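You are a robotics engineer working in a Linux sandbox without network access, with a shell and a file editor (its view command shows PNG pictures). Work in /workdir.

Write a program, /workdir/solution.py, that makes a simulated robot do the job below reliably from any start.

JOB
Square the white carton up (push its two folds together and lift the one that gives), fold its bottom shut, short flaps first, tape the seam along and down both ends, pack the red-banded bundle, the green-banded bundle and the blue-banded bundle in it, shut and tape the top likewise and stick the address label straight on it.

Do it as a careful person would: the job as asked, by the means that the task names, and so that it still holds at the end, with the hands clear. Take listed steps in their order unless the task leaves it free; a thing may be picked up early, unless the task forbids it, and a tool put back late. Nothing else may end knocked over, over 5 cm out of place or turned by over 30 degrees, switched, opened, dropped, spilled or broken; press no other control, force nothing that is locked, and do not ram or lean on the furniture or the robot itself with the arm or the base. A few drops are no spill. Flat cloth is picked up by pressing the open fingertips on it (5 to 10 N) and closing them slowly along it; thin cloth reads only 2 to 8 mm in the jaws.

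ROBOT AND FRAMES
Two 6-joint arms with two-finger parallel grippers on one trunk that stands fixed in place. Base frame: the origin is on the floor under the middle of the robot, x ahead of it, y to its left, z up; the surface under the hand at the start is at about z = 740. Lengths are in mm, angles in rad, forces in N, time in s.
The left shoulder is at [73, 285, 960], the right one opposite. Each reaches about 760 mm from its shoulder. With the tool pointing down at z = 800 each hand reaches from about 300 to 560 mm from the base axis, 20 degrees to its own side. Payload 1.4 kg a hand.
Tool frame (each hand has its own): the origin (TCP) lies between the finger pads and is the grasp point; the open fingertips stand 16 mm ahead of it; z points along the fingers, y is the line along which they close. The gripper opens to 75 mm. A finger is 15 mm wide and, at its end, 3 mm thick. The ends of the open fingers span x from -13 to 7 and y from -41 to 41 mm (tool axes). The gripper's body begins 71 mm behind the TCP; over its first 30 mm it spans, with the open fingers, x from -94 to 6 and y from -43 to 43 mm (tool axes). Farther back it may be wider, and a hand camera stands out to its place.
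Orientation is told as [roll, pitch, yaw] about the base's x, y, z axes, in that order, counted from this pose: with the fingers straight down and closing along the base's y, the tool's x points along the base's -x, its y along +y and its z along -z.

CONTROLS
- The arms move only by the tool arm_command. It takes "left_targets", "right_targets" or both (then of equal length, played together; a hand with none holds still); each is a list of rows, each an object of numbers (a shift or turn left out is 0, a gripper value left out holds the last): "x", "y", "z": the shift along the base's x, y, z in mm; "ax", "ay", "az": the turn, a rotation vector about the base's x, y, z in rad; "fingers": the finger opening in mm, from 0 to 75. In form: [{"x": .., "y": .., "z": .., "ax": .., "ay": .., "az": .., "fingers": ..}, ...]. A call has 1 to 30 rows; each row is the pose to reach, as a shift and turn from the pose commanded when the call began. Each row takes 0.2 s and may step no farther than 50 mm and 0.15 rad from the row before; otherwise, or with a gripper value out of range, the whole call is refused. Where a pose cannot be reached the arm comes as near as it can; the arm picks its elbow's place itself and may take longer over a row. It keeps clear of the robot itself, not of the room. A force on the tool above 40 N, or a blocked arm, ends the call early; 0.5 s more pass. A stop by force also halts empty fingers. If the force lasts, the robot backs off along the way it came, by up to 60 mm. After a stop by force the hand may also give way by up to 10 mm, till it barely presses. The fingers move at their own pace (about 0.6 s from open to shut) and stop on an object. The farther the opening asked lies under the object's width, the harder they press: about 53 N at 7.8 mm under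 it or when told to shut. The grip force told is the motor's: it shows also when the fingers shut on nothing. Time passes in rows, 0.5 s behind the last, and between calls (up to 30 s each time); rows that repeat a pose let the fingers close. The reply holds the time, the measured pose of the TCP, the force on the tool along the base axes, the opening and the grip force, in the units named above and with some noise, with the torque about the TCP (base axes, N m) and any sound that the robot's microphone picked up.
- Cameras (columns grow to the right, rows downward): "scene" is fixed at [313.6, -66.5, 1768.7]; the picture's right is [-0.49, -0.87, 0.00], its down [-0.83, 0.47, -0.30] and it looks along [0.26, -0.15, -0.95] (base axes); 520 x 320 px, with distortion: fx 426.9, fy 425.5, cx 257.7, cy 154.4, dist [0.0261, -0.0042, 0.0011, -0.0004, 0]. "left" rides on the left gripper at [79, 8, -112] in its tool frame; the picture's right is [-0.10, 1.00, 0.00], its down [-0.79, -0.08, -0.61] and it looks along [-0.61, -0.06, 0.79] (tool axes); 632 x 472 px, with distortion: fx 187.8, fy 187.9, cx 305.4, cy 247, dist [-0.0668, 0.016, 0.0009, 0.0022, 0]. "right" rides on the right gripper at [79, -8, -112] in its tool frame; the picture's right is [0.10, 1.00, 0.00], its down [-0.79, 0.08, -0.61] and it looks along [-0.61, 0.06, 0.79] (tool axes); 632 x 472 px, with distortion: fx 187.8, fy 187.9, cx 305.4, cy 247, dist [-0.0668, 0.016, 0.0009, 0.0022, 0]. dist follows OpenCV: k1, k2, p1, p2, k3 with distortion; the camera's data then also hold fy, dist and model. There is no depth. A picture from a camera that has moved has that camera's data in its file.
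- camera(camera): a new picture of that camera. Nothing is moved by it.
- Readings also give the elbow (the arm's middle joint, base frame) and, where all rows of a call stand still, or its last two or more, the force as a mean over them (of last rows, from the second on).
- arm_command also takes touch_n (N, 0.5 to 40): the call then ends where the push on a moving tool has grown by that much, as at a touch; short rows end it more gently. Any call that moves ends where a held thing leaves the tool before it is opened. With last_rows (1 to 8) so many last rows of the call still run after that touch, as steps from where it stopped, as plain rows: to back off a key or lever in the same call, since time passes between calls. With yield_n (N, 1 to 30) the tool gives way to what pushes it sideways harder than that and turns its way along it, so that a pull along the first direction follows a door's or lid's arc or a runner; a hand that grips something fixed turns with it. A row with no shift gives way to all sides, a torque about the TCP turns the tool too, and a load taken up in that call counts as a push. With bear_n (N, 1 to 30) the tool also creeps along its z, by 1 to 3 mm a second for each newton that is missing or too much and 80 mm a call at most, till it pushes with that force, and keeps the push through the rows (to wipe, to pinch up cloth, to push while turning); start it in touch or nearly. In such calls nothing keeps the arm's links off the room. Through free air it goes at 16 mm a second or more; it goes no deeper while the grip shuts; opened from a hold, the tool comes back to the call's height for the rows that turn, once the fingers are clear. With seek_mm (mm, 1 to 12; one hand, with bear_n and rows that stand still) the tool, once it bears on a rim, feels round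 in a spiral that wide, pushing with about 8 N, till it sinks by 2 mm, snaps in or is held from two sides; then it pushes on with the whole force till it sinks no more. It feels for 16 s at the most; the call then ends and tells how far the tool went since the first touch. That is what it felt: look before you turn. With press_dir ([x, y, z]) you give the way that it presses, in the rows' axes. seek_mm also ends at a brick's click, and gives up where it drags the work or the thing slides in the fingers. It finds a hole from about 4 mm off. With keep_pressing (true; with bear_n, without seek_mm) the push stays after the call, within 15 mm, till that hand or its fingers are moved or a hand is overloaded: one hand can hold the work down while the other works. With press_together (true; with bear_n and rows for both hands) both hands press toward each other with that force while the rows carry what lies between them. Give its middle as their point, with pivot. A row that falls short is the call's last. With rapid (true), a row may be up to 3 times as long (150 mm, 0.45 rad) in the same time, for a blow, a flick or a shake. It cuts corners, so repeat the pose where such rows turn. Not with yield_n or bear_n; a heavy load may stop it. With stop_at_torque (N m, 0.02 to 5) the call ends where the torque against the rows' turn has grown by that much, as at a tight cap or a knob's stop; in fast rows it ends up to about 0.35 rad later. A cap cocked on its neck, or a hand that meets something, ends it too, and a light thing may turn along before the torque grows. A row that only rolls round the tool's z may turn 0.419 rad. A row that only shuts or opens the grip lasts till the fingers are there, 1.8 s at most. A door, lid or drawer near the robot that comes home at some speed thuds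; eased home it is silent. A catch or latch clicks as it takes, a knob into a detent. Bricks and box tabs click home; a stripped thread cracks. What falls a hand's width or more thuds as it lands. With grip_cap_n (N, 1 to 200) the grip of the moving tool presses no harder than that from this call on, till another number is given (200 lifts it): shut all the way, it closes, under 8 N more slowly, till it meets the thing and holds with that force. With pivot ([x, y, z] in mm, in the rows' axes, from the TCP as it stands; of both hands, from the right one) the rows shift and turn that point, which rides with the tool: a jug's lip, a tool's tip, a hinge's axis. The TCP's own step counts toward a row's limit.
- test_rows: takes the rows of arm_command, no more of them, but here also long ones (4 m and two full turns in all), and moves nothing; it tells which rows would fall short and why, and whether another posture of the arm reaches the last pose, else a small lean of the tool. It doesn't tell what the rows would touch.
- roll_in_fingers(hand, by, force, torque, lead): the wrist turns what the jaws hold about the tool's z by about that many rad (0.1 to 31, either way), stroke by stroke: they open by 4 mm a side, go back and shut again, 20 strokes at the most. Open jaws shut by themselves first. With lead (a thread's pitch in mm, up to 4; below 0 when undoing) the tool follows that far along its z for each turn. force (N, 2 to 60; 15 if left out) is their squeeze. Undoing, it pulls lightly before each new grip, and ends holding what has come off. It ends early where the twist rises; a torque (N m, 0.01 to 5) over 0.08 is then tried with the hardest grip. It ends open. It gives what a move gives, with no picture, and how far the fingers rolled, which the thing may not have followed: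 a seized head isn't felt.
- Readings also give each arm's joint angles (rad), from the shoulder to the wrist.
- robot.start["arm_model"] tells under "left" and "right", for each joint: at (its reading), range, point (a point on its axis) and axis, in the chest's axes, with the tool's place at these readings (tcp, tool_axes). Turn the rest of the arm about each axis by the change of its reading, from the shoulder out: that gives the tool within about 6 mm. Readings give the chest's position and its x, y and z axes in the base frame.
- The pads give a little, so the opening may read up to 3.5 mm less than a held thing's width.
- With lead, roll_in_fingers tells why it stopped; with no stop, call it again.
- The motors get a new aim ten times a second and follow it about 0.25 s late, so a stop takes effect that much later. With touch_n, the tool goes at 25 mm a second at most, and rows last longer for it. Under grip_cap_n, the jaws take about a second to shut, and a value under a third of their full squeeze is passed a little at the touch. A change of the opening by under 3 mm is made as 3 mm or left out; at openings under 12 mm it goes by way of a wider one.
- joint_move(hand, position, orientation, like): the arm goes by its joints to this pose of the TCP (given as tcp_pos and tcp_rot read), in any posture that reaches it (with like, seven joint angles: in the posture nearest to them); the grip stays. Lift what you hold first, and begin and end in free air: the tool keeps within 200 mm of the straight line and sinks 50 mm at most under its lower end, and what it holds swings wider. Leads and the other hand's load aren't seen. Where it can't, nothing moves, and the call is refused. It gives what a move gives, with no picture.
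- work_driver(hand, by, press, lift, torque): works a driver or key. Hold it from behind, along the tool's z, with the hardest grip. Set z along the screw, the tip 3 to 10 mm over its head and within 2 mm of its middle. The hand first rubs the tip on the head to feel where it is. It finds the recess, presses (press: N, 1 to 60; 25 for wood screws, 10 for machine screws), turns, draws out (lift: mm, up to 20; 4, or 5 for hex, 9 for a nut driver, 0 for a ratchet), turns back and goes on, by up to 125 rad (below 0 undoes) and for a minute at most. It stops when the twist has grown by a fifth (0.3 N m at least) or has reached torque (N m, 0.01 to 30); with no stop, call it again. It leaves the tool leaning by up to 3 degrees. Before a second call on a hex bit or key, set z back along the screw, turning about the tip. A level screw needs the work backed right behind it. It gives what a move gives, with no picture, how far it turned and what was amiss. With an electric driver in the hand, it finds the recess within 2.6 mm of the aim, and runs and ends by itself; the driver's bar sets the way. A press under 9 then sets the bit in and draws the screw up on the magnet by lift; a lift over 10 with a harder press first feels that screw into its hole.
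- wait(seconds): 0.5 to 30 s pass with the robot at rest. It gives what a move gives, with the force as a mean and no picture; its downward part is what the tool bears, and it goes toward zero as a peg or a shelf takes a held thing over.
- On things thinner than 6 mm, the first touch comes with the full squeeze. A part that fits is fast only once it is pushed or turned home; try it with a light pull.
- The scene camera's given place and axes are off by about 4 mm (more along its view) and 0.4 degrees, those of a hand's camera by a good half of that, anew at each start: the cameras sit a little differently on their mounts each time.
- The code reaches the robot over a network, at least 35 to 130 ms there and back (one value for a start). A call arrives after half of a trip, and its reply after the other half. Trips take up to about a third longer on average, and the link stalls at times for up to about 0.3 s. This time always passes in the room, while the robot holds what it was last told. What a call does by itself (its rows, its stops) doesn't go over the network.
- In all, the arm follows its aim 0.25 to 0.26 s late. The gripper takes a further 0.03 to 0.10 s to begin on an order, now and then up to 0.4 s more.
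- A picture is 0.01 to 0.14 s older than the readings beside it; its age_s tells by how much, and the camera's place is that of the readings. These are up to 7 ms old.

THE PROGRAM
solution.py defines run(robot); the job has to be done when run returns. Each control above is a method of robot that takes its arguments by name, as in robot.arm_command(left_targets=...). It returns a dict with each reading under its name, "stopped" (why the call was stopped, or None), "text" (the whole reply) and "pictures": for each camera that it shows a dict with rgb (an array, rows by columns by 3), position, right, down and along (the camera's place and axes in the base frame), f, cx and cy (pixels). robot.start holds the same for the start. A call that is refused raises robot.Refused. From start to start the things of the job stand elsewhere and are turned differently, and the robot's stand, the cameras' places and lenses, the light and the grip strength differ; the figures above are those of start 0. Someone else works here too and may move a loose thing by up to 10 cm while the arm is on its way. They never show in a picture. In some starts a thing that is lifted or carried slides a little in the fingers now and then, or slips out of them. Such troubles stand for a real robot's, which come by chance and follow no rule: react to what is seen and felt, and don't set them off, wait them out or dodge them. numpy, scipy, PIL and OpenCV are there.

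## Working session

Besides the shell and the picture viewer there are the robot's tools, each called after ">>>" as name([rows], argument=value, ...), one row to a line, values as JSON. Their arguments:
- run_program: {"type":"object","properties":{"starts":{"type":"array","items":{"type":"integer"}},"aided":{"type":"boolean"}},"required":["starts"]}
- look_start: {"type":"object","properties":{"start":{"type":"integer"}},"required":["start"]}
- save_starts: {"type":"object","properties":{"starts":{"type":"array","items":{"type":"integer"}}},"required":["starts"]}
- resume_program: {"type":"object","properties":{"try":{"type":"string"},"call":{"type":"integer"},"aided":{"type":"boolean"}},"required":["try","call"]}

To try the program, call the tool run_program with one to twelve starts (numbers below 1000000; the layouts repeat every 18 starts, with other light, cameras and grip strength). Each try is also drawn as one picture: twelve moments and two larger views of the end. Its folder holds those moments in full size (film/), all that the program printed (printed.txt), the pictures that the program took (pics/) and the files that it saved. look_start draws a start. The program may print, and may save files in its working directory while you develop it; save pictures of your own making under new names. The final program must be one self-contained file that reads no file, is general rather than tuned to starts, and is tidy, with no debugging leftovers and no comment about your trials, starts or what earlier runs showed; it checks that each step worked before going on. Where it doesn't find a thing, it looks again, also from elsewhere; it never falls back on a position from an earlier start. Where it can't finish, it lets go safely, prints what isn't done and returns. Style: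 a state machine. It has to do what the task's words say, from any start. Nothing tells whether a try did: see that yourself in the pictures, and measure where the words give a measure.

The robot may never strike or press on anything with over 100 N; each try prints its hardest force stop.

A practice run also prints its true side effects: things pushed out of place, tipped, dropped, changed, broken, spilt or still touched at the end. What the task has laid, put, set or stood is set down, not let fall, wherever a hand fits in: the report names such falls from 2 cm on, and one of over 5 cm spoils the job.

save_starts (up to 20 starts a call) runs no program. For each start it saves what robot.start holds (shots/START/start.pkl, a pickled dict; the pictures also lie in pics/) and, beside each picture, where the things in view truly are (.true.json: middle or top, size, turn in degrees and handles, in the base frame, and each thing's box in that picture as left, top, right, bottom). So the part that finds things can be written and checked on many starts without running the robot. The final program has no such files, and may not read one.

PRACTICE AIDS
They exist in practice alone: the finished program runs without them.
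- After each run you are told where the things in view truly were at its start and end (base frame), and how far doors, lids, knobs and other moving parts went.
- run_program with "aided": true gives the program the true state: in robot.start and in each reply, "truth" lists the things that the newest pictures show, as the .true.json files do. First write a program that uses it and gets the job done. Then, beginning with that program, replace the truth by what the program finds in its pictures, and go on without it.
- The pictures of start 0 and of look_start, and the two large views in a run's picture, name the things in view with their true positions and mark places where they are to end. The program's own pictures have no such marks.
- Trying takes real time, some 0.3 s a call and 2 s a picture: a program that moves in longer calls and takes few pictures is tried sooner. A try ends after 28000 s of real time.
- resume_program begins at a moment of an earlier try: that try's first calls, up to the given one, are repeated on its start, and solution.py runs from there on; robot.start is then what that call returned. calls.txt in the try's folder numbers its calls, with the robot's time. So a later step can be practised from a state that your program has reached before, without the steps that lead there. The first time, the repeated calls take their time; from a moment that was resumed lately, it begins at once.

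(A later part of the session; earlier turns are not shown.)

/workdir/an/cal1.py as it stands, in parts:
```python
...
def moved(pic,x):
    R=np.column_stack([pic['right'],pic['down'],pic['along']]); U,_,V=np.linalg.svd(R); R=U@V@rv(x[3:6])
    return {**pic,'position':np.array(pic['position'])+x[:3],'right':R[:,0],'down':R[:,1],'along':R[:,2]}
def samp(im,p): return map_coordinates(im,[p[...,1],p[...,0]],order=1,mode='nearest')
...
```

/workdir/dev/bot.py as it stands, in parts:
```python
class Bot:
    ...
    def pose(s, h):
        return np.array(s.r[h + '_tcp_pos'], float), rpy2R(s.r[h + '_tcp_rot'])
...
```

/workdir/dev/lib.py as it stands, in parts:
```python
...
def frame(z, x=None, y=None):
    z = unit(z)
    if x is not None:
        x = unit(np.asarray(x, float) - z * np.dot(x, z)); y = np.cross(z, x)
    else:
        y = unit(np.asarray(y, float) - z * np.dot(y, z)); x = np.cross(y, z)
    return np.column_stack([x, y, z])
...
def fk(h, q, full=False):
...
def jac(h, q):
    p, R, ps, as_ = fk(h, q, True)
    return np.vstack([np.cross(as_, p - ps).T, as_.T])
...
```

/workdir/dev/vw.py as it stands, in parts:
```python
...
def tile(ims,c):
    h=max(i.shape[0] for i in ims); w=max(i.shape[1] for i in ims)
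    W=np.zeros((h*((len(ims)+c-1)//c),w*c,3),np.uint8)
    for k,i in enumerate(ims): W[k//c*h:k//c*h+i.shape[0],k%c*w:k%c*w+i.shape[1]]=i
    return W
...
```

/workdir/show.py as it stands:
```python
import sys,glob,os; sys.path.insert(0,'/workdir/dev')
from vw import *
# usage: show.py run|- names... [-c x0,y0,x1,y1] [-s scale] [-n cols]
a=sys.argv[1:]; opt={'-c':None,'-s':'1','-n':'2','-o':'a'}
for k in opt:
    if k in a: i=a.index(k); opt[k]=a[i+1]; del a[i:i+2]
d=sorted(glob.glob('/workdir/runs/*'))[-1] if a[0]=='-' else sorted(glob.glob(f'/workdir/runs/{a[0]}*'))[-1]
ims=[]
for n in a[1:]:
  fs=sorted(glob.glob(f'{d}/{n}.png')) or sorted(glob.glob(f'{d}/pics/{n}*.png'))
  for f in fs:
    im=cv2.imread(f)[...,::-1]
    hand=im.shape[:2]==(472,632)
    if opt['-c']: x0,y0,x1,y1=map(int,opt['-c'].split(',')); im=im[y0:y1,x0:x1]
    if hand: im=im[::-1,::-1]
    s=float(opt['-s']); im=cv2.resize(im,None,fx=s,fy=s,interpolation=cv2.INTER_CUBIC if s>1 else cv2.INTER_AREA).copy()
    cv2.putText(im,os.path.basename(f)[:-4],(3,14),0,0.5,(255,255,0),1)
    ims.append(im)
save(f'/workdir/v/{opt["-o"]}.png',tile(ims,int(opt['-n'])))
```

```bash
mkdir -p /workdir/src; cd /workdir; cat > src/a_core.py <<'E'
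import math

import cv2
import numpy as np
from scipy.ndimage import map_coordinates
from scipy.spatial.transform import Rotation

X, Y, Z = np.eye(3)
TABLE = 740.0
DEG = math.pi / 180


class Failed(Exception):
    """A step could not be done."""


# ---------------------------------------------------------------- geometry

def norm(v):
    return np.linalg.norm(v, axis=-1)


def unit(v):
    v = np.asarray(v, float)
    return v / norm(v)[..., None]


def turn(v):
    """Rotation matrix of a rotation vector (or of an array of them)."""
    return Rotation.from_rotvec(np.asarray(v, float)).as_matrix()


def turn_of(R):
    return Rotation.from_matrix(R).as_rotvec()


def about(axis, angle):
    """Rotation matrices about one unit axis."""
    K = np.array([[0, -axis[2], axis[1]], [axis[2], 0, -axis[0]], [-axis[1], axis[0], 0]], float)
    angle = np.asarray(angle, float)[..., None, None]
    return np.eye(3) + np.sin(angle) * K + (1 - np.cos(angle)) * (K @ K)


def wrap(angle):
    return (angle + math.pi) % (2 * math.pi) - math.pi


def axes(z, x=None, y=None):
    """Rotation matrix with this z axis and, as nearly as can be, this x or y axis."""
    z = unit(z)
    if x is None:
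        x = np.cross(y, z)
    x = unit(x - z * np.dot(x, z))
    return np.column_stack([x, np.cross(z, x), z])


class Pose:
    """A rigid placement; p and R may carry leading array dimensions."""

    def __init__(self, p=(0, 0, 0), R=np.eye(3)):
        self.p, self.R = np.array(p, float), np.array(R, float)

    def __matmul__(self, other):
        return Pose(self.p + (self.R @ other.p[..., None])[..., 0], self.R @ other.R)

    def __add__(self, shift):
        return Pose(self.p + shift, self.R)

    def __getitem__(self, index):
        return Pose(self.p[index], self.R[index])

    def inverse(self):
        back = np.swapaxes(self.R, -1, -2)
        return Pose(-(back @ self.p[..., None])[..., 0], back)

    def at(self, points):
        """Points of this frame in the outer frame."""
        points = np.asarray(points, float)
        if points.ndim == 1:
            return self.R @ points + self.p
        return points @ np.swapaxes(self.R, -1, -2) + self.p[..., None, :]

    def local(self, points):
        return (np.asarray(points, float) - self.p) @ self.R

    def nudged(self, change):
        """Shifted by change[:3] and turned by change[3:] (degrees), both in its own axes."""
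        return self @ Pose(change[:3], turn(np.asarray(change[3:6]) * DEG))

    def toward(self, other, part):
        return Pose(self.p + part * (other.p - self.p), turn(part * turn_of(other.R @ self.R.T)) @ self.R)

    def gap(self, other):
        return norm(other.p - self.p), norm(turn_of(other.R @ self.R.T))


def flat_pose(x, y, yaw, z=TABLE):
    return Pose([x, y, z], about(Z, yaw))


def yaw_of(pose):
    return math.atan2(pose.R[1, 0], pose.R[0, 0])


class Block:
    """An oriented box that the arms keep clear of."""

    def __init__(self, pose, size):
        self.pose, self.half = pose, np.asarray(size, float) / 2

    def distance(self, points):
        d = np.abs(self.pose.local(points)) - self.half
        return norm(np.maximum(d, 0)) + np.minimum(d.max(-1), 0)


def block(pose, low, high):
    low, high = np.array(low, float), np.array(high, float)
    return Block(pose @ Pose((low + high) / 2), high - low)


def solve(residual, x, prior, scale, rounds=5):
    """Robust least squares. prior holds the spread allowed to each unknown around its first value."""
    x = np.array(x, float)
    first, prior = x.copy(), np.asarray(prior, float)
    for k in range(rounds):
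        r = residual(x)
        if k % 3 == 0:
            J = np.array([(residual(x + 0.01 * e) - r) / 0.01 for e in np.eye(len(x))]).T
        width = scale * max(1.0, 2.0 ** (rounds - 3 - k))
        weight = 1 / (width ** 2 + r ** 2)
        H = J.T @ (J * weight[:, None]) + np.diag(prior ** -2.0)
        x -= np.linalg.solve(H, J.T @ (weight * r) + (x - first) / prior ** 2)
    return x, np.sqrt(np.diag(np.linalg.inv(H)))


# ---------------------------------------------------------------- arm model

LOW = np.array([-2.583, -1.536, 0.035, -1.536, 0.035, -2.059])
HIGH = np.array([3.019, 2.059, 3.054, 1.536, 3.107, 2.059])
STIFFNESS = np.array([80, 80, 80, 10, 10, 10.0])               # N m per rad, of the joint servos
FLEX = np.array([0.08, 0.08, 0.03, 0.35, 0.35, 0.35]) * DEG    # rad per N m, unseen by the encoders
PLAY = np.array([0, 0, 0, 0.13, 0.13, 0]) * DEG
UPPER_ARM, FOREARM, ELBOW_BEND = 264.0, math.hypot(245, 60), math.atan2(60, 245)
WRIST_TO_TOOL = np.array([44.0, 0, 166.3])
TIP = np.array([0, 0, 16.0])
READ_UPRIGHT = np.diag([-1.0, 1.0, -1.0])


def hand_balls(opening):
    """The gripper and its camera as balls (x, y, z, radius) in the tool frame."""
    balls = []
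    for side in (1, -1):
        for z, xs, r in ((14, (-6, 4), 2), (5, (-13, -4, 4), 3), (-7, (-22, -9, 3), 4.5), (-21, (-32, -15, 1), 7),
                         (-37, (-46, -24, -2), 10), (-58, (-80, -55, -30, -5), 14)):
            balls += [(x, side * (opening / 2 + r), z, r) for x in xs]
        balls += [(x, side * 26, -86, 19) for x in (-77, -44, -11)]
    balls += [(x, 0, -86, 19) for x in (-77, -11)] + [(-44, 0, z, 35) for z in (-120, -155, -190)]
    balls += [(10, 0, -125, 14), (40, 0, -125, 14), (82, -9, -120, 24), (82, 9, -120, 24)]
    return np.array(balls, float)


class Arm:
    """One arm: its kinematics, what was last read from it, and how far these readings are off."""

    def __init__(self, name):
        self.name, self.side = name, 1 if name == 'left' else -1
        self.base = np.array([60.0, 300.0 * self.side, 960.0])
        self.tool_axes = np.array([[1.0, 0, 0], [0, 0, -self.side], [0, self.side, 0]])
        self.errors = np.zeros(15)      # joint zeros (deg), base shift (mm), camera mount (mm, deg)
        self.load = np.zeros((0, 4))    # what the hand holds, as balls in the tool frame
        self.fingers = 75.0
        self.trim = np.zeros(6)
        self.q = self.read = self.sent = self.aim = self.force = self.opening = self.squeeze = None

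    def chain(self, q):
        """Tool pose, joint places and joint axes for joint angles (or an array of them)."""
        q = np.asarray(q, float)
        R0 = about(Z, -self.side * q[..., 0])
        R1, R2, R3 = (R0 @ about(Y, q[..., 1:k].sum(-1)) for k in (2, 3, 4))
        R4 = R3 @ about(-self.side * X, q[..., 4])
        R = R4 @ about(Y, q[..., 5]) @ self.tool_axes
        shoulder = self.base + 20 * R0[..., 0]
        elbow = shoulder + UPPER_ARM * R1[..., 2]
        wrist = elbow + R2 @ np.array([-60.0, 0, 245])
        cross = wrist + 74 * R3[..., 2]
        places = np.stack([shoulder - 20 * R0[..., 0], shoulder, elbow, wrist, cross, cross], -2)
        ways = np.stack([-self.side * R0[..., 2], R0[..., 1], R0[..., 1], R0[..., 1],
                         -self.side * R3[..., 0], R4[..., 1]], -2)
        return Pose(cross + R @ WRIST_TO_TOOL, R), places, ways

    def tool(self, q):
        return self.chain(q)[0]

    def joints(self, pose):
        """Joint angles for a tool pose (or an array of them), and their least room to a limit."""
        d = pose.p - pose.R @ WRIST_TO_TOOL - self.base
        heading = np.arctan2(d[..., 1], d[..., 0])
        R = about(Z, -heading) @ pose.R
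        q4 = np.arccos(np.clip(-self.side * R[..., 1, 2], -1, 1))
        pitch = np.arctan2(R[..., 0, 2], R[..., 2, 2])
        roll = about(-self.side * X, -q4) @ about(Y, -pitch) @ R @ self.tool_axes.T
        out = np.hypot(d[..., 0], d[..., 1]) - 20 - 74 * np.sin(pitch)
        up = d[..., 2] - 74 * np.cos(pitch)
        c = (out ** 2 + up ** 2 - UPPER_ARM ** 2 - FOREARM ** 2) / (2 * UPPER_ARM * FOREARM)
        bend = np.arccos(np.clip(c, -1, 1))
        q1 = np.arctan2(out, up) - np.arctan2(FOREARM * np.sin(bend), UPPER_ARM + FOREARM * np.cos(bend))
        q2 = bend + ELBOW_BEND
        q = np.stack([-self.side * heading, q1, q2, wrap(pitch - q1 - q2), q4,
                      np.arctan2(roll[..., 0, 2], roll[..., 0, 0])], -1)
        room = np.minimum(np.minimum(q - LOW, HIGH - q).min(-1), bend - 0.25 - 3 * np.maximum(c - 1, 0))
        return q, room

    def torques(self, q, force, point, moment=(0, 0, 0)):
        """Joint torques (N m) that a force at a point of the tool and a moment (N mm) give."""
        tool, places, ways = self.chain(q)
        return (ways * (np.cross(tool.at(point) - places, force) + moment)).sum(-1) / 1000

    def sag(self, q, outside=0.0):
        """How far the links bend beyond the encoders, under their weight and outside torques."""
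        tool, places, ways = self.chain(q)
        masses = ((1.24, (places[1] + places[2]) / 2), (0.85, (places[2] + places[3]) / 2),
                  (0.46, 0.3 * places[3] + 0.7 * places[4]), (0.35, tool.at([-44, 0, -160])),
                  (0.6, tool.at([-35, 0, -90])))
        torque = np.zeros(6) + outside
        for k, (mass, centre) in enumerate(masses):
            torque[:k + 2] += (ways * np.cross(centre - places, -9.81e-3 * mass * Z)).sum(-1)[:k + 2]
        return FLEX * torque + PLAY * np.tanh(torque / 0.05)

    def bent(self):
        """The joints as read, with the bending that the present load gives."""
        strain = self.q - self.joints(self.sent)[0]
        strain -= np.clip(strain, -0.7 * DEG, 0.7 * DEG)
        return self.q + self.sag(self.q, strain * STIFFNESS)

    def true_pose(self, bent=None, errors=None):
        bent = self.bent() if bent is None else bent
        errors = self.errors if errors is None else errors
        return self.tool(bent + errors[:6] * DEG) + errors[6:9]

    def reach(self, pose):
        """The readings at which the tool truly stands at this pose, and their room to the limits."""
        q, room = self.joints(pose + -self.errors[6:9])
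        q = q - self.errors[:6] * DEG
        return q, np.minimum(room, np.minimum(q - LOW, HIGH - q).min(-1))

    def balls(self, q, opening=None, load=None):
        """Centres and radii of balls that fill the arm and its load, for readings q."""
        tool, places, _ = self.chain(np.asarray(q) + self.errors[:6] * DEG)
        hand = np.vstack([hand_balls(self.fingers if opening is None else opening),
                          self.load if load is None else load])
        links = [places[..., a, :] * (1 - t) + places[..., a + 1, :] * t
                 for a, t in ((1, 0.45), (1, 0.7), (1, 1), (2, 0.25), (2, 0.5), (2, 0.75), (2, 1), (3, 0.6))]
        centres = np.concatenate([np.stack(links, -2), tool.at(hand[:, :3])], -2) + self.errors[6:9]
        return centres, np.r_[42, 42, 52, 48, 44, 40, 42, 40, hand[:, 3]]
E
cat > an/t1.py <<'E'
import sys,pickle,time; sys.path.insert(0,'dev')
import lib
exec(open('src/a_core.py').read())
rng=np.random.default_rng(0)
for h in('left','right'):
    a=Arm(h); q=rng.uniform([-1,0,.6,-1,.3,-1.5],[1,1.2,2,1,2.8,1.5],(5,6))
    T,P,W=a.chain(q); q2,room=a.joints(T); print(np.abs(q2-q).max(),max(np.abs(lib.fk(h,x)[0]-T.p[i]).max() for i,x in enumerate(q)), np.abs(a.torques(q[0],[1,2,3],[0,0,0])-lib.jac(h,q[0])[:3].T@[1,2,3]/1000).max())
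    t=time.time(); c,r=a.balls(np.tile(q,(200,1))); print(c.shape,time.time()-t); t=time.time(); print(np.degrees(a.sag(q[0])),time.time()-t)
E
python3 an/t1.py
```

```text
5.329070518200751e-15 6.821210263296962e-13 5.134781488891349e-16
(1000, 59, 3) 0.005886554718017578
[ 0.    0.44  0.09  0.09  0.23 -0.  ] 0.0004286766052246094
6.661338147750939e-16 4.547473508864641e-13 1.1102230246251565e-15
(1000, 59, 3) 0.00432896614074707
[ 0.    0.69  0.16  0.61 -0.02  0.01] 0.0004067420959472656
```

```bash
cd /workdir; cat > src/b_body.py <<'E'


# ---------------------------------------------------------------- moving

SHELF = block(Pose(), (-130, -390, 835), (145, 390, 900))
ROW_MM, ROW_RAD = 46.0, 0.135


class Step:
    """Where the tool is to be, the force that it is to exert at a point of it, and the opening."""

    def __init__(self, pose, push=None, fingers=None, point=TIP, moment=(0, 0, 0)):
        self.pose, self.push, self.fingers, self.point, self.moment = pose, push, fingers, point, moment


class Body:
    """Both arms, moved in terms of where the tools truly are."""

    def __init__(self, robot):
        self.robot = robot
        self.left, self.right = Arm('left'), Arm('right')
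        self.arms = (self.left, self.right)
        self.things = {'shelf': SHELF}
        self.random = np.random.default_rng(1)
        self.note(robot.start)
        for arm in self.arms:
            arm.fingers = min(arm.opening, 75.0)
            self.rebase(arm)

    def other(self, arm):
        return self.right if arm is self.left else self.left

    def note(self, reply):
        for arm in self.arms:
            if arm.name + '_tcp_pos' in reply:
                R = Rotation.from_euler('xyz', reply[arm.name + '_tcp_rot']).as_matrix() @ READ_UPRIGHT
                arm.read = Pose(reply[arm.name + '_tcp_pos'], R)
                arm.q = arm.joints(arm.read)[0]
                arm.force = np.array(reply[arm.name + '_contact_force'], float)
                arm.opening, arm.squeeze = reply[arm.name + '_opening'], reply[arm.name + '_grasp_force']
        return reply

    def rebase(self, arm):
        """Takes the pose as read for the commanded one, as the robot does after a stop."""
        arm.sent, arm.trim = arm.read, np.zeros(6)
        arm.aim = Step(arm.true_pose())

    def command(self, arm, step):
        """The joint command that brings about a step."""
        q, room = arm.reach(step.pose)
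        if room < -0.03:
            raise Failed(f'the {arm.name} arm cannot reach {np.round(step.pose.p)}')
        torque = np.zeros(6) if step.push is None else arm.torques(q, step.push, step.point, step.moment)
        return q - arm.sag(q, -torque) + torque / STIFFNESS + arm.trim

    def play(self, paths, **options):
        """Sends rows of (joint command, opening), 30 to a call. Gives the reason of a stop, or None."""
        count = max(len(path) for path in paths.values())
        for first in range(0, count, 30):
            targets, last = {}, {}
            for arm, path in paths.items():
                rows = []
                for k in range(first, min(count, first + 30)):
                    q, fingers = path[min(k, len(path) - 1)]
                    last[arm] = pose = arm.tool(np.clip(q, LOW, HIGH))
                    values = np.r_[pose.p - arm.sent.p, turn_of(pose.R @ arm.sent.R.T)]
                    rows.append(dict(zip(('x', 'y', 'z', 'ax', 'ay', 'az'), map(float, values))))
                    if fingers is not None:
                        rows[-1]['fingers'] = arm.fingers = float(fingers)
                targets[arm.name + '_targets'] = rows
            reply = self.note(self.robot.arm_command(**targets, **options))
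            for arm in paths:
                arm.sent = last[arm]
                if reply['stopped']:
                    self.rebase(arm)
            if reply['stopped']:
                return reply['stopped']
        return None

    def follow(self, steps, speed=120.0, **options):
        """Takes one or both tools along straight lines through their steps, in time with each other."""
        paths = {arm: [] for arm in steps}
        before = {arm: (arm.aim.pose, arm.joints(arm.sent)[0]) for arm in steps}
        for k in range(max(map(len, steps.values()))):
            legs, count = {}, 1
            for arm, own in steps.items():
                step = own[min(k, len(own) - 1)]
                (start, q0), q1 = before[arm], self.command(arm, step)
                legs[arm] = (start, step, q0 - arm.reach(start)[0], q1 - arm.reach(step.pose)[0])
                for mm, rad in (start.gap(step.pose), arm.tool(q0).gap(arm.tool(q1))):
                    count = max(count, math.ceil(max(mm, 200 * rad) / min(0.2 * speed, 40)),
                                math.ceil(rad / 0.12))
                before[arm] = (step.pose, q1)
            for arm, (start, step, extra0, extra1) in legs.items():
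                for part in np.arange(1, count + 1) / count:
                    q = arm.reach(start.toward(step.pose, part))[0]
                    paths[arm].append((q + extra0 + part * (extra1 - extra0), step.fingers))
        for arm, own in steps.items():
            arm.aim = own[-1]
        return self.play(paths, **options)

    def move(self, arm, pose, fingers=None, push=None, point=TIP, speed=120.0, **options):
        return self.follow({arm: [Step(pose, push, fingers, point)]}, speed, **options)

    def shift(self, arm, by, **options):
        return self.move(arm, arm.aim.pose + by, **options)

    def grip(self, arm, fingers, **options):
        """Opens or shuts the fingers where they are, and gives the opening reached."""
        self.play({arm: [(arm.joints(arm.sent)[0], fingers)] * 2}, **options)
        return arm.opening

    def settle(self, arm, within=0.8, tries=3):
        """Works off what joint friction leaves between the aim and the tool, in free air."""
        for _ in range(tries):
            now = arm.true_pose()
            if norm(now.at(TIP) - arm.aim.pose.at(TIP)) < within:
                break
            arm.trim = np.clip(arm.trim + arm.reach(arm.aim.pose)[0] - arm.reach(now)[0], -0.04, 0.04)
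            self.follow({arm: [arm.aim]})

    # ------------------------------------------------------------ finding a way

    def clearance(self, arm, q, opening=None, load=None, ignore=(), other_q=None):
        """The least distance of the arm at readings q from the table, the things and the other arm."""
        centres, radii = arm.balls(q, opening, load)
        least = (centres[..., 2] - radii).min(-1) - TABLE
        for name, thing in self.things.items():
            if not name.startswith(tuple(ignore)):
                part = slice(3, None) if thing is SHELF else slice(None)
                least = np.minimum(least, (thing.distance(centres[..., part, :]) - radii[part]).min(-1))
        if 'arm' not in ignore:
            other = self.other(arm)
            spots, sizes = other.balls(other.q if other_q is None else other_q)
            d = (centres ** 2).sum(-1)[..., None] + (spots ** 2).sum(-1) - 2 * centres @ spots.T
            least = np.minimum(least, (np.sqrt(np.maximum(d, 0)) - sizes - radii[:, None]).min((-1, -2)) - 12)
        own = norm(centres[..., 8:, None, :] - centres[..., None, :5, :]) - radii[8:, None] - radii[:5]
        return np.minimum(least, own.min((-1, -2)) + 20)

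    def way(self, arm, goal, margin, ignore):
        """Corners of a free path in joint space from the arm's aim to the goal."""
        start = arm.reach(arm.aim.pose)[0]
        ends = np.array([start, goal])
        at_ends = np.minimum(self.clearance(arm, ends, ignore=ignore) - 1, margin)
        lever = np.array([550, 550, 420, 260, 190, 120])

        def free(a, b):
            q = np.linspace(a, b, int(np.abs(b - a) @ lever / 14) + 2)
            away = norm((q[:, None] - ends) * lever)
            need = np.minimum(margin, (at_ends + 0.12 * away).min(-1))
            return all((self.clearance(arm, q[k::4], ignore=ignore) >= need[k::4]).all()
                       for k in range(min(4, len(q))))

        if free(start, goal):
            return [start, goal]
        trees = [[(start, None)], [(goal, None)]]
        for k in range(1500):
            spread = 0.25 + k / 500
            target = np.clip(start + self.random.random() * (goal - start) + self.random.normal(0, spread, 6),
                             LOW + 0.05, HIGH - 0.05)
            joined = []
            for tree in (trees if k % 2 else trees[::-1]):
                near = int(norm((np.array([node[0] for node in tree]) - target) * lever).argmin())
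                if not joined:
                    target = tree[near][0] + (target - tree[near][0]) * min(
                        1.0, 160 / norm((target - tree[near][0]) * lever))
                if not free(tree[near][0], target):
                    break
                tree.append((target, near))
                joined.append(tree)
            if len(joined) == 2:
                halves = []
                for tree in trees:
                    index, half = len(tree) - 1, []
                    while index is not None:
                        half.append(tree[index][0])
                        index = tree[index][1]
                    halves.append(half)
                path = halves[0][::-1] + halves[1][1:]
                for _ in range(40):
                    i, j = sorted(self.random.integers(0, len(path) - 1, 2))
                    a, b = (path[n] + self.random.random() * (path[n + 1] - path[n]) for n in (i, j))
                    if i < j and free(a, b):
                        path[i + 1:j + 1] = [a, b]
                return path
        raise Failed(f'no free way for the {arm.name} arm')

    def travel(self, arm, pose, fingers=None, margin=18.0, ignore=(), pace=1.0):
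        """Goes to a pose through free air, around whatever is known to be in the way."""
        goal, room = arm.reach(pose)
        if room < -0.01:
            raise Failed(f'the {arm.name} arm cannot reach {np.round(pose.p)}')
        corners = self.way(arm, goal, margin, ignore)
        dense = np.vstack([np.linspace(a, b, int(np.abs(b - a).max() / 0.004) + 2)
                           for a, b in zip(corners, corners[1:])])
        tools = arm.tool(dense)
        angles = norm(turn_of(tools.R[1:] @ np.swapaxes(tools.R[:-1], -1, -2)))
        rows = np.r_[0, np.cumsum(np.maximum(norm(np.diff(tools.p, axis=0)) / ROW_MM, angles / ROW_RAD))] / pace
        marks = np.linspace(0, rows[-1], math.ceil(rows[-1]) + 1)
        marks = np.r_[rows[-1] * 0 + marks[min(1, len(marks) - 1)] / 2, marks[1:-1], max(rows[-1] - 0.2, 0), rows[-1]]
        arm.trim, arm.aim = np.zeros(6), Step(pose)
        path = [dense[min(np.searchsorted(rows, mark), len(dense) - 1)] for mark in np.sort(marks)]
        return self.play({arm: [(q - arm.sag(q), fingers) for q in path]})
E
cat > src/c_see.py <<'E'


# ---------------------------------------------------------------- seeing

class Shot:
    """A picture from a hand's camera, with the state of both arms when it was taken."""

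    def __init__(self, body, arm, picture):
        self.arm, self.bent, self.rgb = arm, arm.bent(), picture['rgb']
        self.lens = (picture['f'], picture['fy'], picture['cx'], picture['cy'], *picture['dist'][:4])
        given = Pose(picture['position'], axes(picture['along'], x=np.array(picture['right'])))
        self.mount = arm.read.inverse() @ given
        self.arms = {one: (one.q.copy(), one.opening, one.load) for one in body.arms}

    def camera(self, errors=None):
        errors = self.arm.errors if errors is None else errors
        return (self.arm.true_pose(self.bent, errors) @ self.mount).nudged(errors[9:])

    def project(self, points, camera=None):
        """Pixels of points; those behind or beside the camera come out far outside the picture."""
        fx, fy, cx, cy, k1, k2, p1, p2 = self.lens
        local = (camera or self.camera()).local(points)
        depth = np.maximum(local[..., 2], 0.2 * norm(local) + 1e-6)
        u, v = local[..., 0] / depth, local[..., 1] / depth
        r2 = u * u + v * v
        gain = 1 + k1 * r2 + k2 * r2 * r2 + 1e4 * (depth > local[..., 2])
        return np.stack([fx * (u * gain + 2 * p1 * u * v + p2 * (r2 + 2 * u * u)) + cx,
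                         fy * (v * gain + p1 * (r2 + 2 * v * v) + 2 * p2 * u * v) + cy], -1)

    def inside(self, pixels, border=4):
        size = np.array(self.rgb.shape[1::-1])
        return ((pixels > border) & (pixels < size - 1 - border)).all(-1)

    def sees(self, points, blocks=(), slack=0.0):
        """Which points lie in the picture with neither the robot nor one of the blocks in front."""
        camera = self.camera()
        seen = self.inside(self.project(points, camera))
        rays = points[seen] - camera.p
        length = norm(rays)
        rays = rays / length[:, None]
        free = np.ones(len(rays), bool)
        for arm, (q, opening, load) in self.arms.items():
            centres, radii = arm.balls(q, opening, load)
            centres = centres - camera.p
            keep = norm(centres) > radii + 30
            centres, radii = centres[keep], radii[keep] + (5 if arm is self.arm else 7 + slack)
            along = rays @ centres.T
            across = (centres ** 2).sum(-1) - along ** 2
            free &= ~((across < radii ** 2) & (along > 0) & (along < length[:, None] + radii)).any(-1)
        for thing in (SHELF, *blocks):
            origin, way = thing.pose.local(camera.p), rays @ thing.pose.R + 1e-9
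            a, b = (-thing.half - origin) / way, (thing.half - origin) / way
            enter, leave = np.minimum(a, b).max(-1), np.maximum(a, b).min(-1)
            free &= ~((enter < leave) & (leave > 0) & (enter < length - 4))
        seen[seen] = free
        return seen


def sample(image, pixels):
    return map_coordinates(image, [pixels[..., 1], pixels[..., 0]], order=1, mode='nearest')


def blurred(image, sigma):
    return cv2.GaussianBlur(image.astype(np.float32), (0, 0), sigma)


class Outline:
    """Points on the edges of bright faces, each with the way along its edge and the way out of its face."""

    def __init__(self, edges, spacing=5.0, trim=5.0):
        points, along, out, index = [], [], [], []
        for k, (a, b, outward) in enumerate(edges):
            a, b = np.array(a, float), np.array(b, float)
            length = norm(b - a)
            for t in np.linspace(trim, length - trim, max(2, int(length / spacing))):
                points.append(a + (b - a) * t / length)
                along.append((b - a) / length)
                out.append(outward)
                index.append(k)
        self.points, self.along, self.out, self.index = map(np.array, (points, along, out, index))

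    def pixels(self, shot, pose, camera):
        """Where the points show, and the outward normals of their edges in the picture."""
        at, ahead, beside = (shot.project(pose.at(self.points + d), camera) for d in (0, self.along, self.out))
        normal = unit((ahead - at)[:, ::-1] * [1, -1] + 1e-9)
        return at, normal * np.sign(((beside - at) * normal).sum(-1))[:, None]


def find_edges(image, at, normal, radius, least):
    """The steepest fall of the image along each normal, within a radius: places, and which were found."""
    steps = np.arange(-radius, radius + 0.01, 0.25)
    line = at[:, None] + steps[:, None] * normal[:, None]
    fall = sample(image, line - 0.75 * normal[:, None]) - sample(image, line + 0.75 * normal[:, None])
    peak, top = fall.argmax(1), fall.max(1)
    weight = np.clip(fall - 0.7 * top[:, None], 0, None) * (np.abs(steps - steps[peak][:, None]) < 2)
    offset = (weight * steps).sum(1) / (weight.sum(1) + 1e-9)
    return at + offset[:, None] * normal, (top > least) & (peak > 0) & (peak < len(steps) - 1)


def whiteness(shot):
    return shot.rgb.min(-1)


def sight_line(shot, outline, pose):
    """Lays an outline on a picture whose camera may be some degrees off; gives the edge points found."""
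    camera, coarse, fine = shot.camera(), blurred(whiteness(shot), 2.0), blurred(whiteness(shot), 0.6)
    seen = shot.sees(pose.at(outline.points), slack=15)

    def contrast(change):
        at, normal = outline.pixels(shot, pose, camera.nudged(change))
        fall = np.clip(sample(coarse, at - 3 * normal) - sample(coarse, at + 3 * normal), -20, 60)
        return fall[seen & shot.inside(at)].sum()

    tilts = np.arange(-7.2, 7.3, 1.2)
    change = np.array(max(((0, 0, 0, a, b, c) for a in tilts for b in tilts for c in (-5, -2.5, 0, 2.5, 5)),
                          key=contrast))
    for radius in (8, 5, 3, 2):
        at, normal = outline.pixels(shot, pose, camera.nudged(change))
        found, good = find_edges(fine, at, normal, radius, 14)
        good &= seen & shot.inside(at)
        if good.sum() < 40:
            return None
        points, found, normal = pose.at(outline.points[good]), found[good], normal[good]

        def misfit(x):
            return ((shot.project(points, camera.nudged(x)) - found) * normal).sum(-1)

        change = solve(misfit, change, [15] * 3 + [3] * 3, max(0.4, radius / 6), 4)[0]
    if np.median(np.abs(misfit(change))) > 0.5 or good.sum() < 0.5 * seen.sum():
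        return None
    return outline.points[good], found, normal


def calibrate(sightings, pose):
    """Finds the errors of the arms, and the pose of the flat carton, from its outline in many pictures."""
    arms = list({shot.arm: None for shot, _ in sightings})

    def placed(x):
        return pose.nudged([x[0], x[1], 0, 0, 0, x[2]])

    def misfit(x):
        parts = []
        for shot, (points, found, normal) in sightings:
            first = 3 + 15 * arms.index(shot.arm)
            camera = shot.camera(x[first:first + 15])
            parts.append(((shot.project(placed(x).at(points[::2]), camera) - found[::2]) * normal[::2]).sum(-1))
        return np.concatenate(parts)

    spread = [1.5] * 6 + [6, 4, 2] + [2.5] * 3 + [0.2] * 3
    x = np.zeros(3 + 15 * len(arms))
    x = solve(misfit, x, np.array([40, 40, 8] + spread * len(arms)) / 3, 0.4, 9)[0]
    for k, arm in enumerate(arms):
        arm.errors = x[3 + 15 * k:18 + 15 * k]
    return placed(x), np.median(np.abs(misfit(x)))


def flat_outline():
    """The upper faces of the flat carton's flaps; x runs from its left fold to the right, y to its top."""
    def height(x):
        return 6.3 + 5.2 * min(x + 185, 150) / 150

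    edges = []
    for side in (1, -1):
        for x0, x1, end in ((-183, -38, 123.5), (-32.4, 183, 127.2)):
            edges += [((x0, side * end, height(x0)), (x1, side * end, height(x1)), side * Y),
                      ((x0, side * 51, height(x0)), (x0, side * end, height(x0)), -X),
                      ((x1, side * 51, height(x1)), (x1, side * end, height(x1)), X)]
    return Outline(edges)
E
cat > src/dbg.py <<'E'


import pickle, time
np.set_printoptions(precision=1, suppress=True, linewidth=200)
TRUTH = {}
_note = Body.note
def note(self, reply):
    self.reply = reply
    self.calls = getattr(self, 'calls', -1) + 1
    for t in reply.get('truth') or []: TRUTH[t['name']] = t
    if reply.get('stopped'): print('STOP', self.calls, reply['stopped'][:150])
    if reply.get('sound') or 'sound' in reply.get('text', ''): print('SOUND', self.calls, [l for l in reply['text'].split('\n') if 'sound' in l])
    return _note(self, reply)
Body.note = note
def snap(b, arm, name=None):
    if arm == 'scene':
        pic = b.note(b.robot.camera(camera='scene'))['pictures']['scene']
        cv2.imwrite(name + '.png', pic['rgb'][..., ::-1]); return
    s = Shot(b, arm, b.note(b.robot.camera(camera=arm.name))['pictures'][arm.name])
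    if name:
        cv2.imwrite(name + '.png', s.rgb[..., ::-1]); keep(s, name, b)
    return s
def keep(s, name, b):
    pickle.dump(dict(arm=s.arm.name, bent=s.bent, rgb=s.rgb, lens=s.lens, mount=(s.mount.p, s.mount.R), arms={a.name: v for a, v in s.arms.items()},
                     errors={a.name: a.errors for a in b.arms}, truth=b.reply.get('truth')), open(name + '.pkl', 'wb'))
def tr(b, keys=('carton',)):
    out = []
    for t in b.reply.get('truth') or []:
        n = t['name']
        if not any(k in n for k in keys) or 'leaflet' in n: continue
        s = ''.join(w[0] for w in n.replace('white carton', '').split()).upper() or 'C'
        if 'flap' in n: s = n.split()[2][0].upper() + n.split()[3][0]
        if 'now' in t: out.append(f"{s}={t['now']:.0f}" + (f"@{[int(x) for x in t['pivot']]}".replace(' ', '') if 'wall' in n else ''))
        elif 'inside' not in n: out.append(f"{s}:{[int(x) for x in t.get('centre', t.get('top'))]} yaw {t.get('yaw')} tilt {t.get('tilt')}")
    return ' '.join(sorted(out))
def st(b, arm, F=None, tag='', keys=('carton',), point=TIP):
    F = F or Pose(); p = arm.true_pose()
    print(f"[{b.calls}]{tag} {arm.name[0]} {F.local(p.at(point))} off{(p.at(point) - arm.aim.pose.at(point)) @ F.R} F{-arm.force @ F.R} o{arm.opening:.0f}", tr(b, keys))
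def true_flat():
    lw, bw = TRUTH['white carton left wall'], TRUTH['white carton back wall']
    x = unit((np.array(bw['pivot']) - lw['pivot']) * [1, 1, 0]); c = np.array(bw['pivot']) - 185.3 * x
    return flat_pose(c[0], c[1], math.atan2(x[1], x[0]))
def true_things(b):
    for n, t in TRUTH.items():
        if 'size' in t and 'centre' in t and 'carton inside' not in n:
            size = list(t['size']); c = np.array(t['centre'])
            if 'label' in n: size = [130, 170, 150]; c[2] = 740
            b.things[n] = Block(Pose(c, about(Z, t['yaw'] * DEG)), size)
def tip_pose(F, tip, z, x=None, y=None):
    R = F.R @ axes(np.array(z, float), x=None if x is None else np.array(x, float), y=None if y is None else np.array(y, float))
    return Pose(F.at(tip) - R @ TIP, R)
E
cat > src/e7.py <<'E'


def look_poses(b, arm, C, n):
    G = Rotation.random(20000, random_state=2).as_matrix(); G = G[G[:, 2, 2] < -0.2]
    p = C.p + b.random.uniform([-200, -200, 90], [200, 300, 300], (len(G), 3))
    q, room = arm.reach(Pose(p, G))
    d = unit(((C.p - p)[:, None] @ G)[:, 0] - [79, 0, -112])
    ok = (room > 0.1) & (d @ unit([-0.05, 0, 1]) > 0.92) & (norm(C.p - p) < 330)
    q = q[ok]; q = q[b.clearance(arm, q) > 45]
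    chosen = [q[0]]
    while len(chosen) < n:
        chosen.append(q[np.min([norm((q - c) * [1.5, 1.5, 1.5, 1, 1, 0.6]) for c in chosen], 0).argmax()])
    out = [arm.q]
    while chosen:
        out.append(chosen.pop(int(np.argmin([np.abs(c - out[-1]).max() for c in chosen]))))
    print(len(q), 'candidates')
    return [arm.tool(c) for c in out[1:]]
def park(b, arm):
    b.travel(arm, arm.tool([-0.5 if arm is b.left else 0.5, -0.1, 1.5, 1.2, 1.57, 0]))
def run(robot):
    b = Body(robot); C = true_flat(); true_things(b); S = []
    c = np.array(TRUTH['carton leaflet']['centre']); print(TRUTH.keys())
    for arm in (b.right, b.left):
        park(b, b.other(arm))
        for k, P in enumerate(look_poses(b, arm, C, 10)):
            b.travel(arm, P); s = snap(b, arm, f'{arm.name}{k}'); true_things(b)
            m = sight_line(s, flat_outline(), C)
            print(k, None if m is None else len(m[0]), end='; ')
            if m: S.append((s, m))
    C2, res = calibrate(S, C)
    np.set_printoptions(precision=2)
    print(res, C2.p - C.p, (yaw_of(C2) - yaw_of(C)) / DEG)
    for a in b.arms: print(a.name, a.errors.round(2).tolist())
    print(C2.p, yaw_of(C2), b.calls)
E
cat > mk.sh <<'E'
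#!/bin/bash
cd /workdir/src; cat [a-d]_*.py dbg.py "$@" > ../solution.py; python3 -m py_compile ../solution.py
E
./mk.sh e7.py
```

```text
(no output)
```

>>> run_program(starts=[1], aided=true)

```text
start 1: the program ran to its end; ended at 85 s after 43 calls; force stops 1, the hardest at 40 N; side effects: none; picture: runs/012_start1/film.png
truly, at the start (base frame, mm): red-banded bundle middle [689.0, 39.0, 757.0], turned 144.0 degrees; white carton inside top [359.0, -190.0, 818.0], turned -107.0 degrees; green-banded bundle middle [497.0, -15.0, 757.0], turned 33.0 degrees; blue-banded bundle middle [592.0, -75.0, 757.0], turned -135.0 degrees; address label middle [763.0, -82.0, 815.0], turned -155.0 degrees; white carton left bottom flap middle [331.0, -145.0, 748.0], turned to 0.0 degrees (shut 90.0, open 0.0); white carton front bottom flap middle [317.0, -177.0, 742.0], turned to 0.0 degrees (shut 90.0, open 0.0); white carton left wall middle [412.0, -169.0, 748.0], turned to 2.0 degrees (shut 90.0, open 0.0); white carton back bottom flap middle [274.0, -321.0, 751.0], turned to 0.0 degrees (shut 90.0, open 0.0); white carton back wall middle [359.0, -346.0, 751.0], turned to 178.0 degrees (shut 90.0, open 0.0); white carton left top flap middle [494.0, -193.0, 748.0], turned to 0.0 degrees (shut 90.0, open 0.0); white carton front top flap middle [487.0, -228.0, 742.0], turned to 0.0 degrees (shut 90.0, open 0.0); white carton back top flap middle [444.0, -372.0, 751.0], turned to 0.0 degrees (shut 90.0, open 0.0); red tape gun middle [199.0, -571.0, 769.0], turned -15.0 degrees; carton leaflet middle [647.0, -493.0, 873.0], turned -129.0 degrees
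truly, at the end (base frame, mm): white carton middle [402.0, -203.0, 742.0], turned -107.0 degrees; red-banded bundle middle [689.0, 39.0, 757.0], turned 144.0 degrees; white carton inside top [359.0, -190.0, 818.0], turned -107.0 degrees; green-banded bundle middle [497.0, -15.0, 757.0], turned 33.0 degrees; blue-banded bundle middle [592.0, -75.0, 757.0], turned -135.0 degrees; address label middle [763.0, -82.0, 815.0], turned -155.0 degrees; white carton left bottom flap middle [331.0, -145.0, 748.0], turned to 0.0 degrees (shut 90.0, open 0.0); white carton left wall middle [412.0, -169.0, 748.0], turned to 2.0 degrees (shut 90.0, open 0.0); white carton front bottom flap middle [317.0, -177.0, 742.0], turned to 0.0 degrees (shut 90.0, open 0.0); white carton left top flap middle [494.0, -193.0, 748.0], turned to 0.0 degrees (shut 90.0, open 0.0); white carton front top flap middle [487.0, -228.0, 742.0], turned to 0.0 degrees (shut 90.0, open 0.0); white carton back bottom flap middle [274.0, -321.0, 751.0], turned to 0.0 degrees (shut 90.0, open 0.0); label feeder middle [774.0, -106.0, 777.0], turned -155.0 degrees; white carton back wall middle [359.0, -346.0, 751.0], turned to 178.0 degrees (shut 90.0, open 0.0); white carton back top flap middle [444.0, -372.0, 751.0], turned to 0.0 degrees (shut 90.0, open 0.0)
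truly, parts that move: white carton left bottom flap turns from 90 (shut) to 0 (open) degrees: 0 at the start, 0 to 0 on the way, 0 at the end; white carton front bottom flap turns from 90 (shut) to 0 (open) degrees: 0 at the start, 0 to 0 on the way, 0 at the end; white carton left wall turns from 90 (shut) to 0 (open) degrees: 2 at the start, 2 to 2 on the way, 2 at the end; white carton back bottom flap turns from 90 (shut) to 0 (open) degrees: 0 at the start, 0 to 0 on the way, 0 at the end; white carton back wall turns from 90 (shut) to 0 (open) degrees: 178 at the start, 178 to 178 on the way, 178 at the end; white carton left top flap turns from 90 (shut) to 0 (open) degrees: 0 at the start, 0 to 0 on the way, 0 at the end; white carton front top flap turns from 90 (shut) to 0 (open) degrees: 0 at the start, 0 to 0 on the way, 0 at the end; white carton back top flap turns from 90 (shut) to 0 (open) degrees: 0 at the start, 0 to 0 on the way, 0 at the end
dict_keys(['red-banded bundle', 'white carton inside', 'green-banded bundle', 'blue-banded bundle', 'address label', 'white carton left bottom flap', 'white carton front bottom flap', 'white carton left wall', 'white carton back bottom flap', 'white carton back wall', 'white carton left top flap', 'white carton front top flap', 'white carton back top flap', 'red tape gun', 'carton leaflet'])
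221 candidates
0 240; 1 211; 2 138; 3 251; 4 206; 5 216; 6 130; 7 245; 8 164; 9 239; 62 candidates
STOP 24 stopped in row 6 (left hand): the force on the tool passed its limit at 40 N (the readings are from after the stop); the commanded pose is now the mea
0 None; 1 130; 2 108; 3 106; 4 230; 5 194; 6 243; 7 238; 8 163; 9 130; 0.41522662945575495 [-2.4   8.31  0.  ] 0.9950389848127783
left [-0.59, -1.18, 2.09, 0.17, -0.23, -3.74, 3.02, -2.39, 4.85, -0.97, -0.12, -2.45, -0.12, 0.05, 0.14]
right [1.26, -0.76, 0.1, -0.83, 0.99, 2.83, -2.94, 2.31, -0.71, -2.75, 0.15, -2.36, -0.19, -0.19, -0.04]
[ 378.61 -266.14  740.  ] -1.8435815003622362 43
```

```bash
cd /workdir; sed -n 22,26p runs/012_start1/calls.txt | cut -c1-300; ls runs/012_start1/film
```

```text
22 47.1 s arm_command
23 48.1 s arm_command
24 49.8 s arm_command
25 50.0 s camera
26 53.9 s arm_command
00_0s.png
01_5s.png
02_13s.png
03_25s.png
04_32s.png
05_40s.png
06_47s.png
07_54s.png
08_60s.png
09_74s.png
10_80s.png
11_85s.png
```

View /workdir/runs/012_start1/film.png

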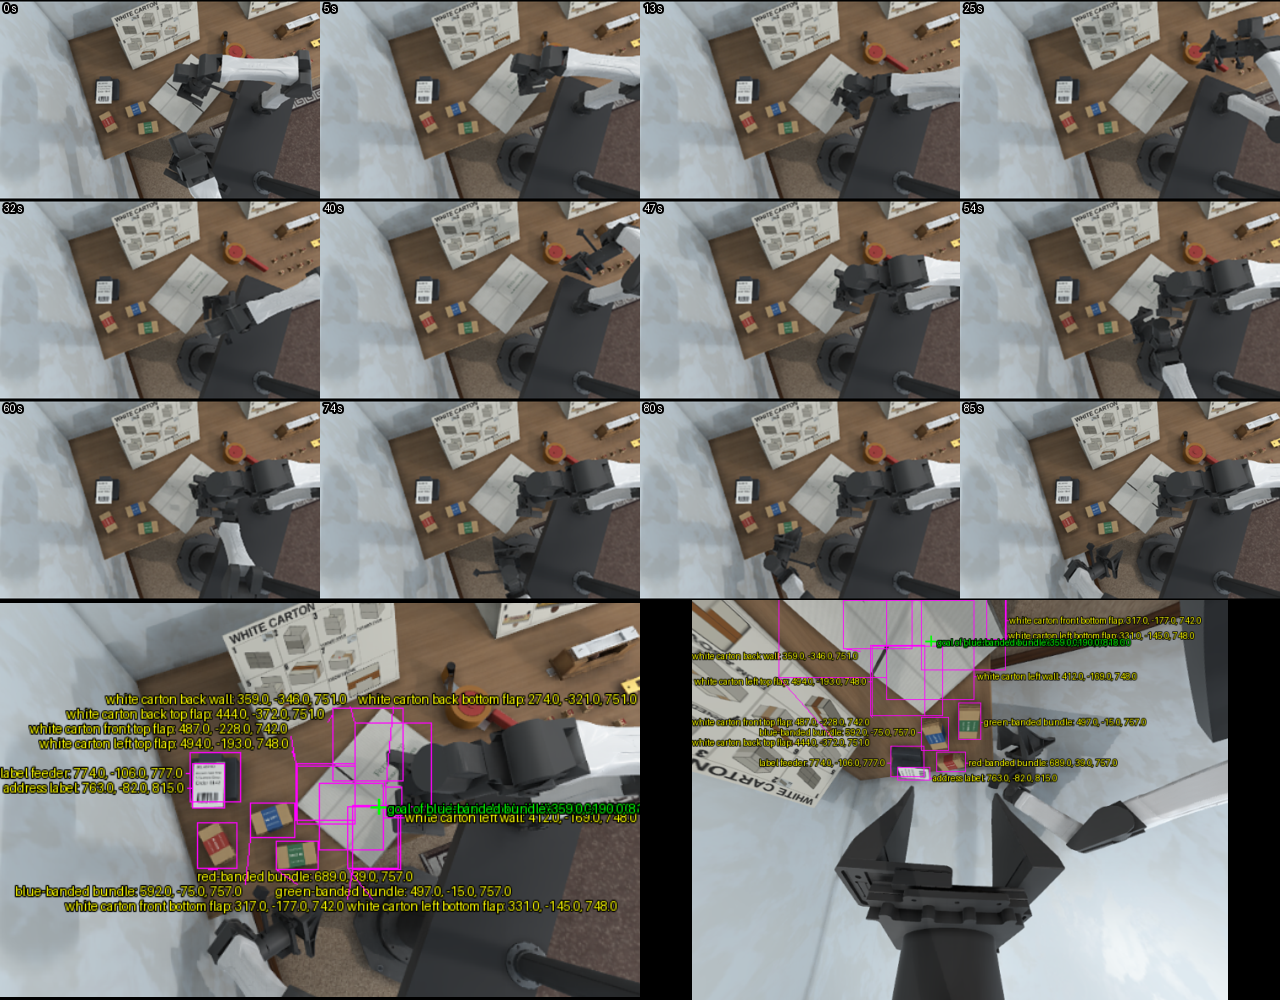

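```bash
cd /workdir; cat > src/off.py <<'E'
# offline helpers
import glob,os,sys
exec(''.join(open(f).read() for f in sorted(glob.glob('/workdir/src/[a-d]_*.py')))+open('/workdir/src/dbg.py').read())
ARMS={'left':Arm('left'),'right':Arm('right')}
def load(f,errors=True):
    d=pickle.load(open(f,'rb')); s=Shot.__new__(Shot); s.arm=ARMS[d['arm']]; s.bent=d['bent']; s.rgb=d['rgb']; s.lens=d['lens']; s.mount=Pose(*d['mount'])
    s.arms={ARMS[k]:v for k,v in d['arms'].items()}; s.truth=d['truth']
    if errors:
        for k,v in d['errors'].items(): ARMS[k].errors=v
    for t in d['truth'] or []: TRUTH[t['name']]=t
    return s
def save(n,im): cv2.imwrite(n,np.ascontiguousarray(im[...,::-1]))
def tile(ims,c):
    h=max(i.shape[0] for i in ims); w=max(i.shape[1] for i in ims)
    W=np.zeros((h*((len(ims)+c-1)//c),w*c,3),np.uint8)
    for k,i in enumerate(ims): W[k//c*h:k//c*h+i.shape[0],k%c*w:k%c*w+i.shape[1]]=i if i.ndim==3 else i[...,None]
    return W
def last(): return sorted(glob.glob('/workdir/runs/*'))[-1]
E
python3 - <<'E'
exec(open('/workdir/src/off.py').read())
s=load('runs/012_start1/left0.pkl'); a=s.arm; q=s.arms[a][0]; print(q, a.tool(q).p, a.tool(q).R, a.chain(q)[1], s.camera().p)
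E
python3 show.py 012 left0 left1 -s 0.8
```

```text
[-0.3 -0.   1.4  1.3  1.6  0.3] [ 357.9  374.3 1087.2] [[-0.7 -0.5  0.4]
 [-0.5  0.8  0.1]
 [-0.4 -0.1 -0.9]] [[  60.   300.   960. ]
 [  79.1  305.8  960. ]
 [  72.   303.6 1223.9]
 [ 294.1  370.9 1322.9]
 [ 323.7  379.9 1255.7]
 [ 323.7  379.9 1255.7]] [ 251.2  327.8 1154.1]
```

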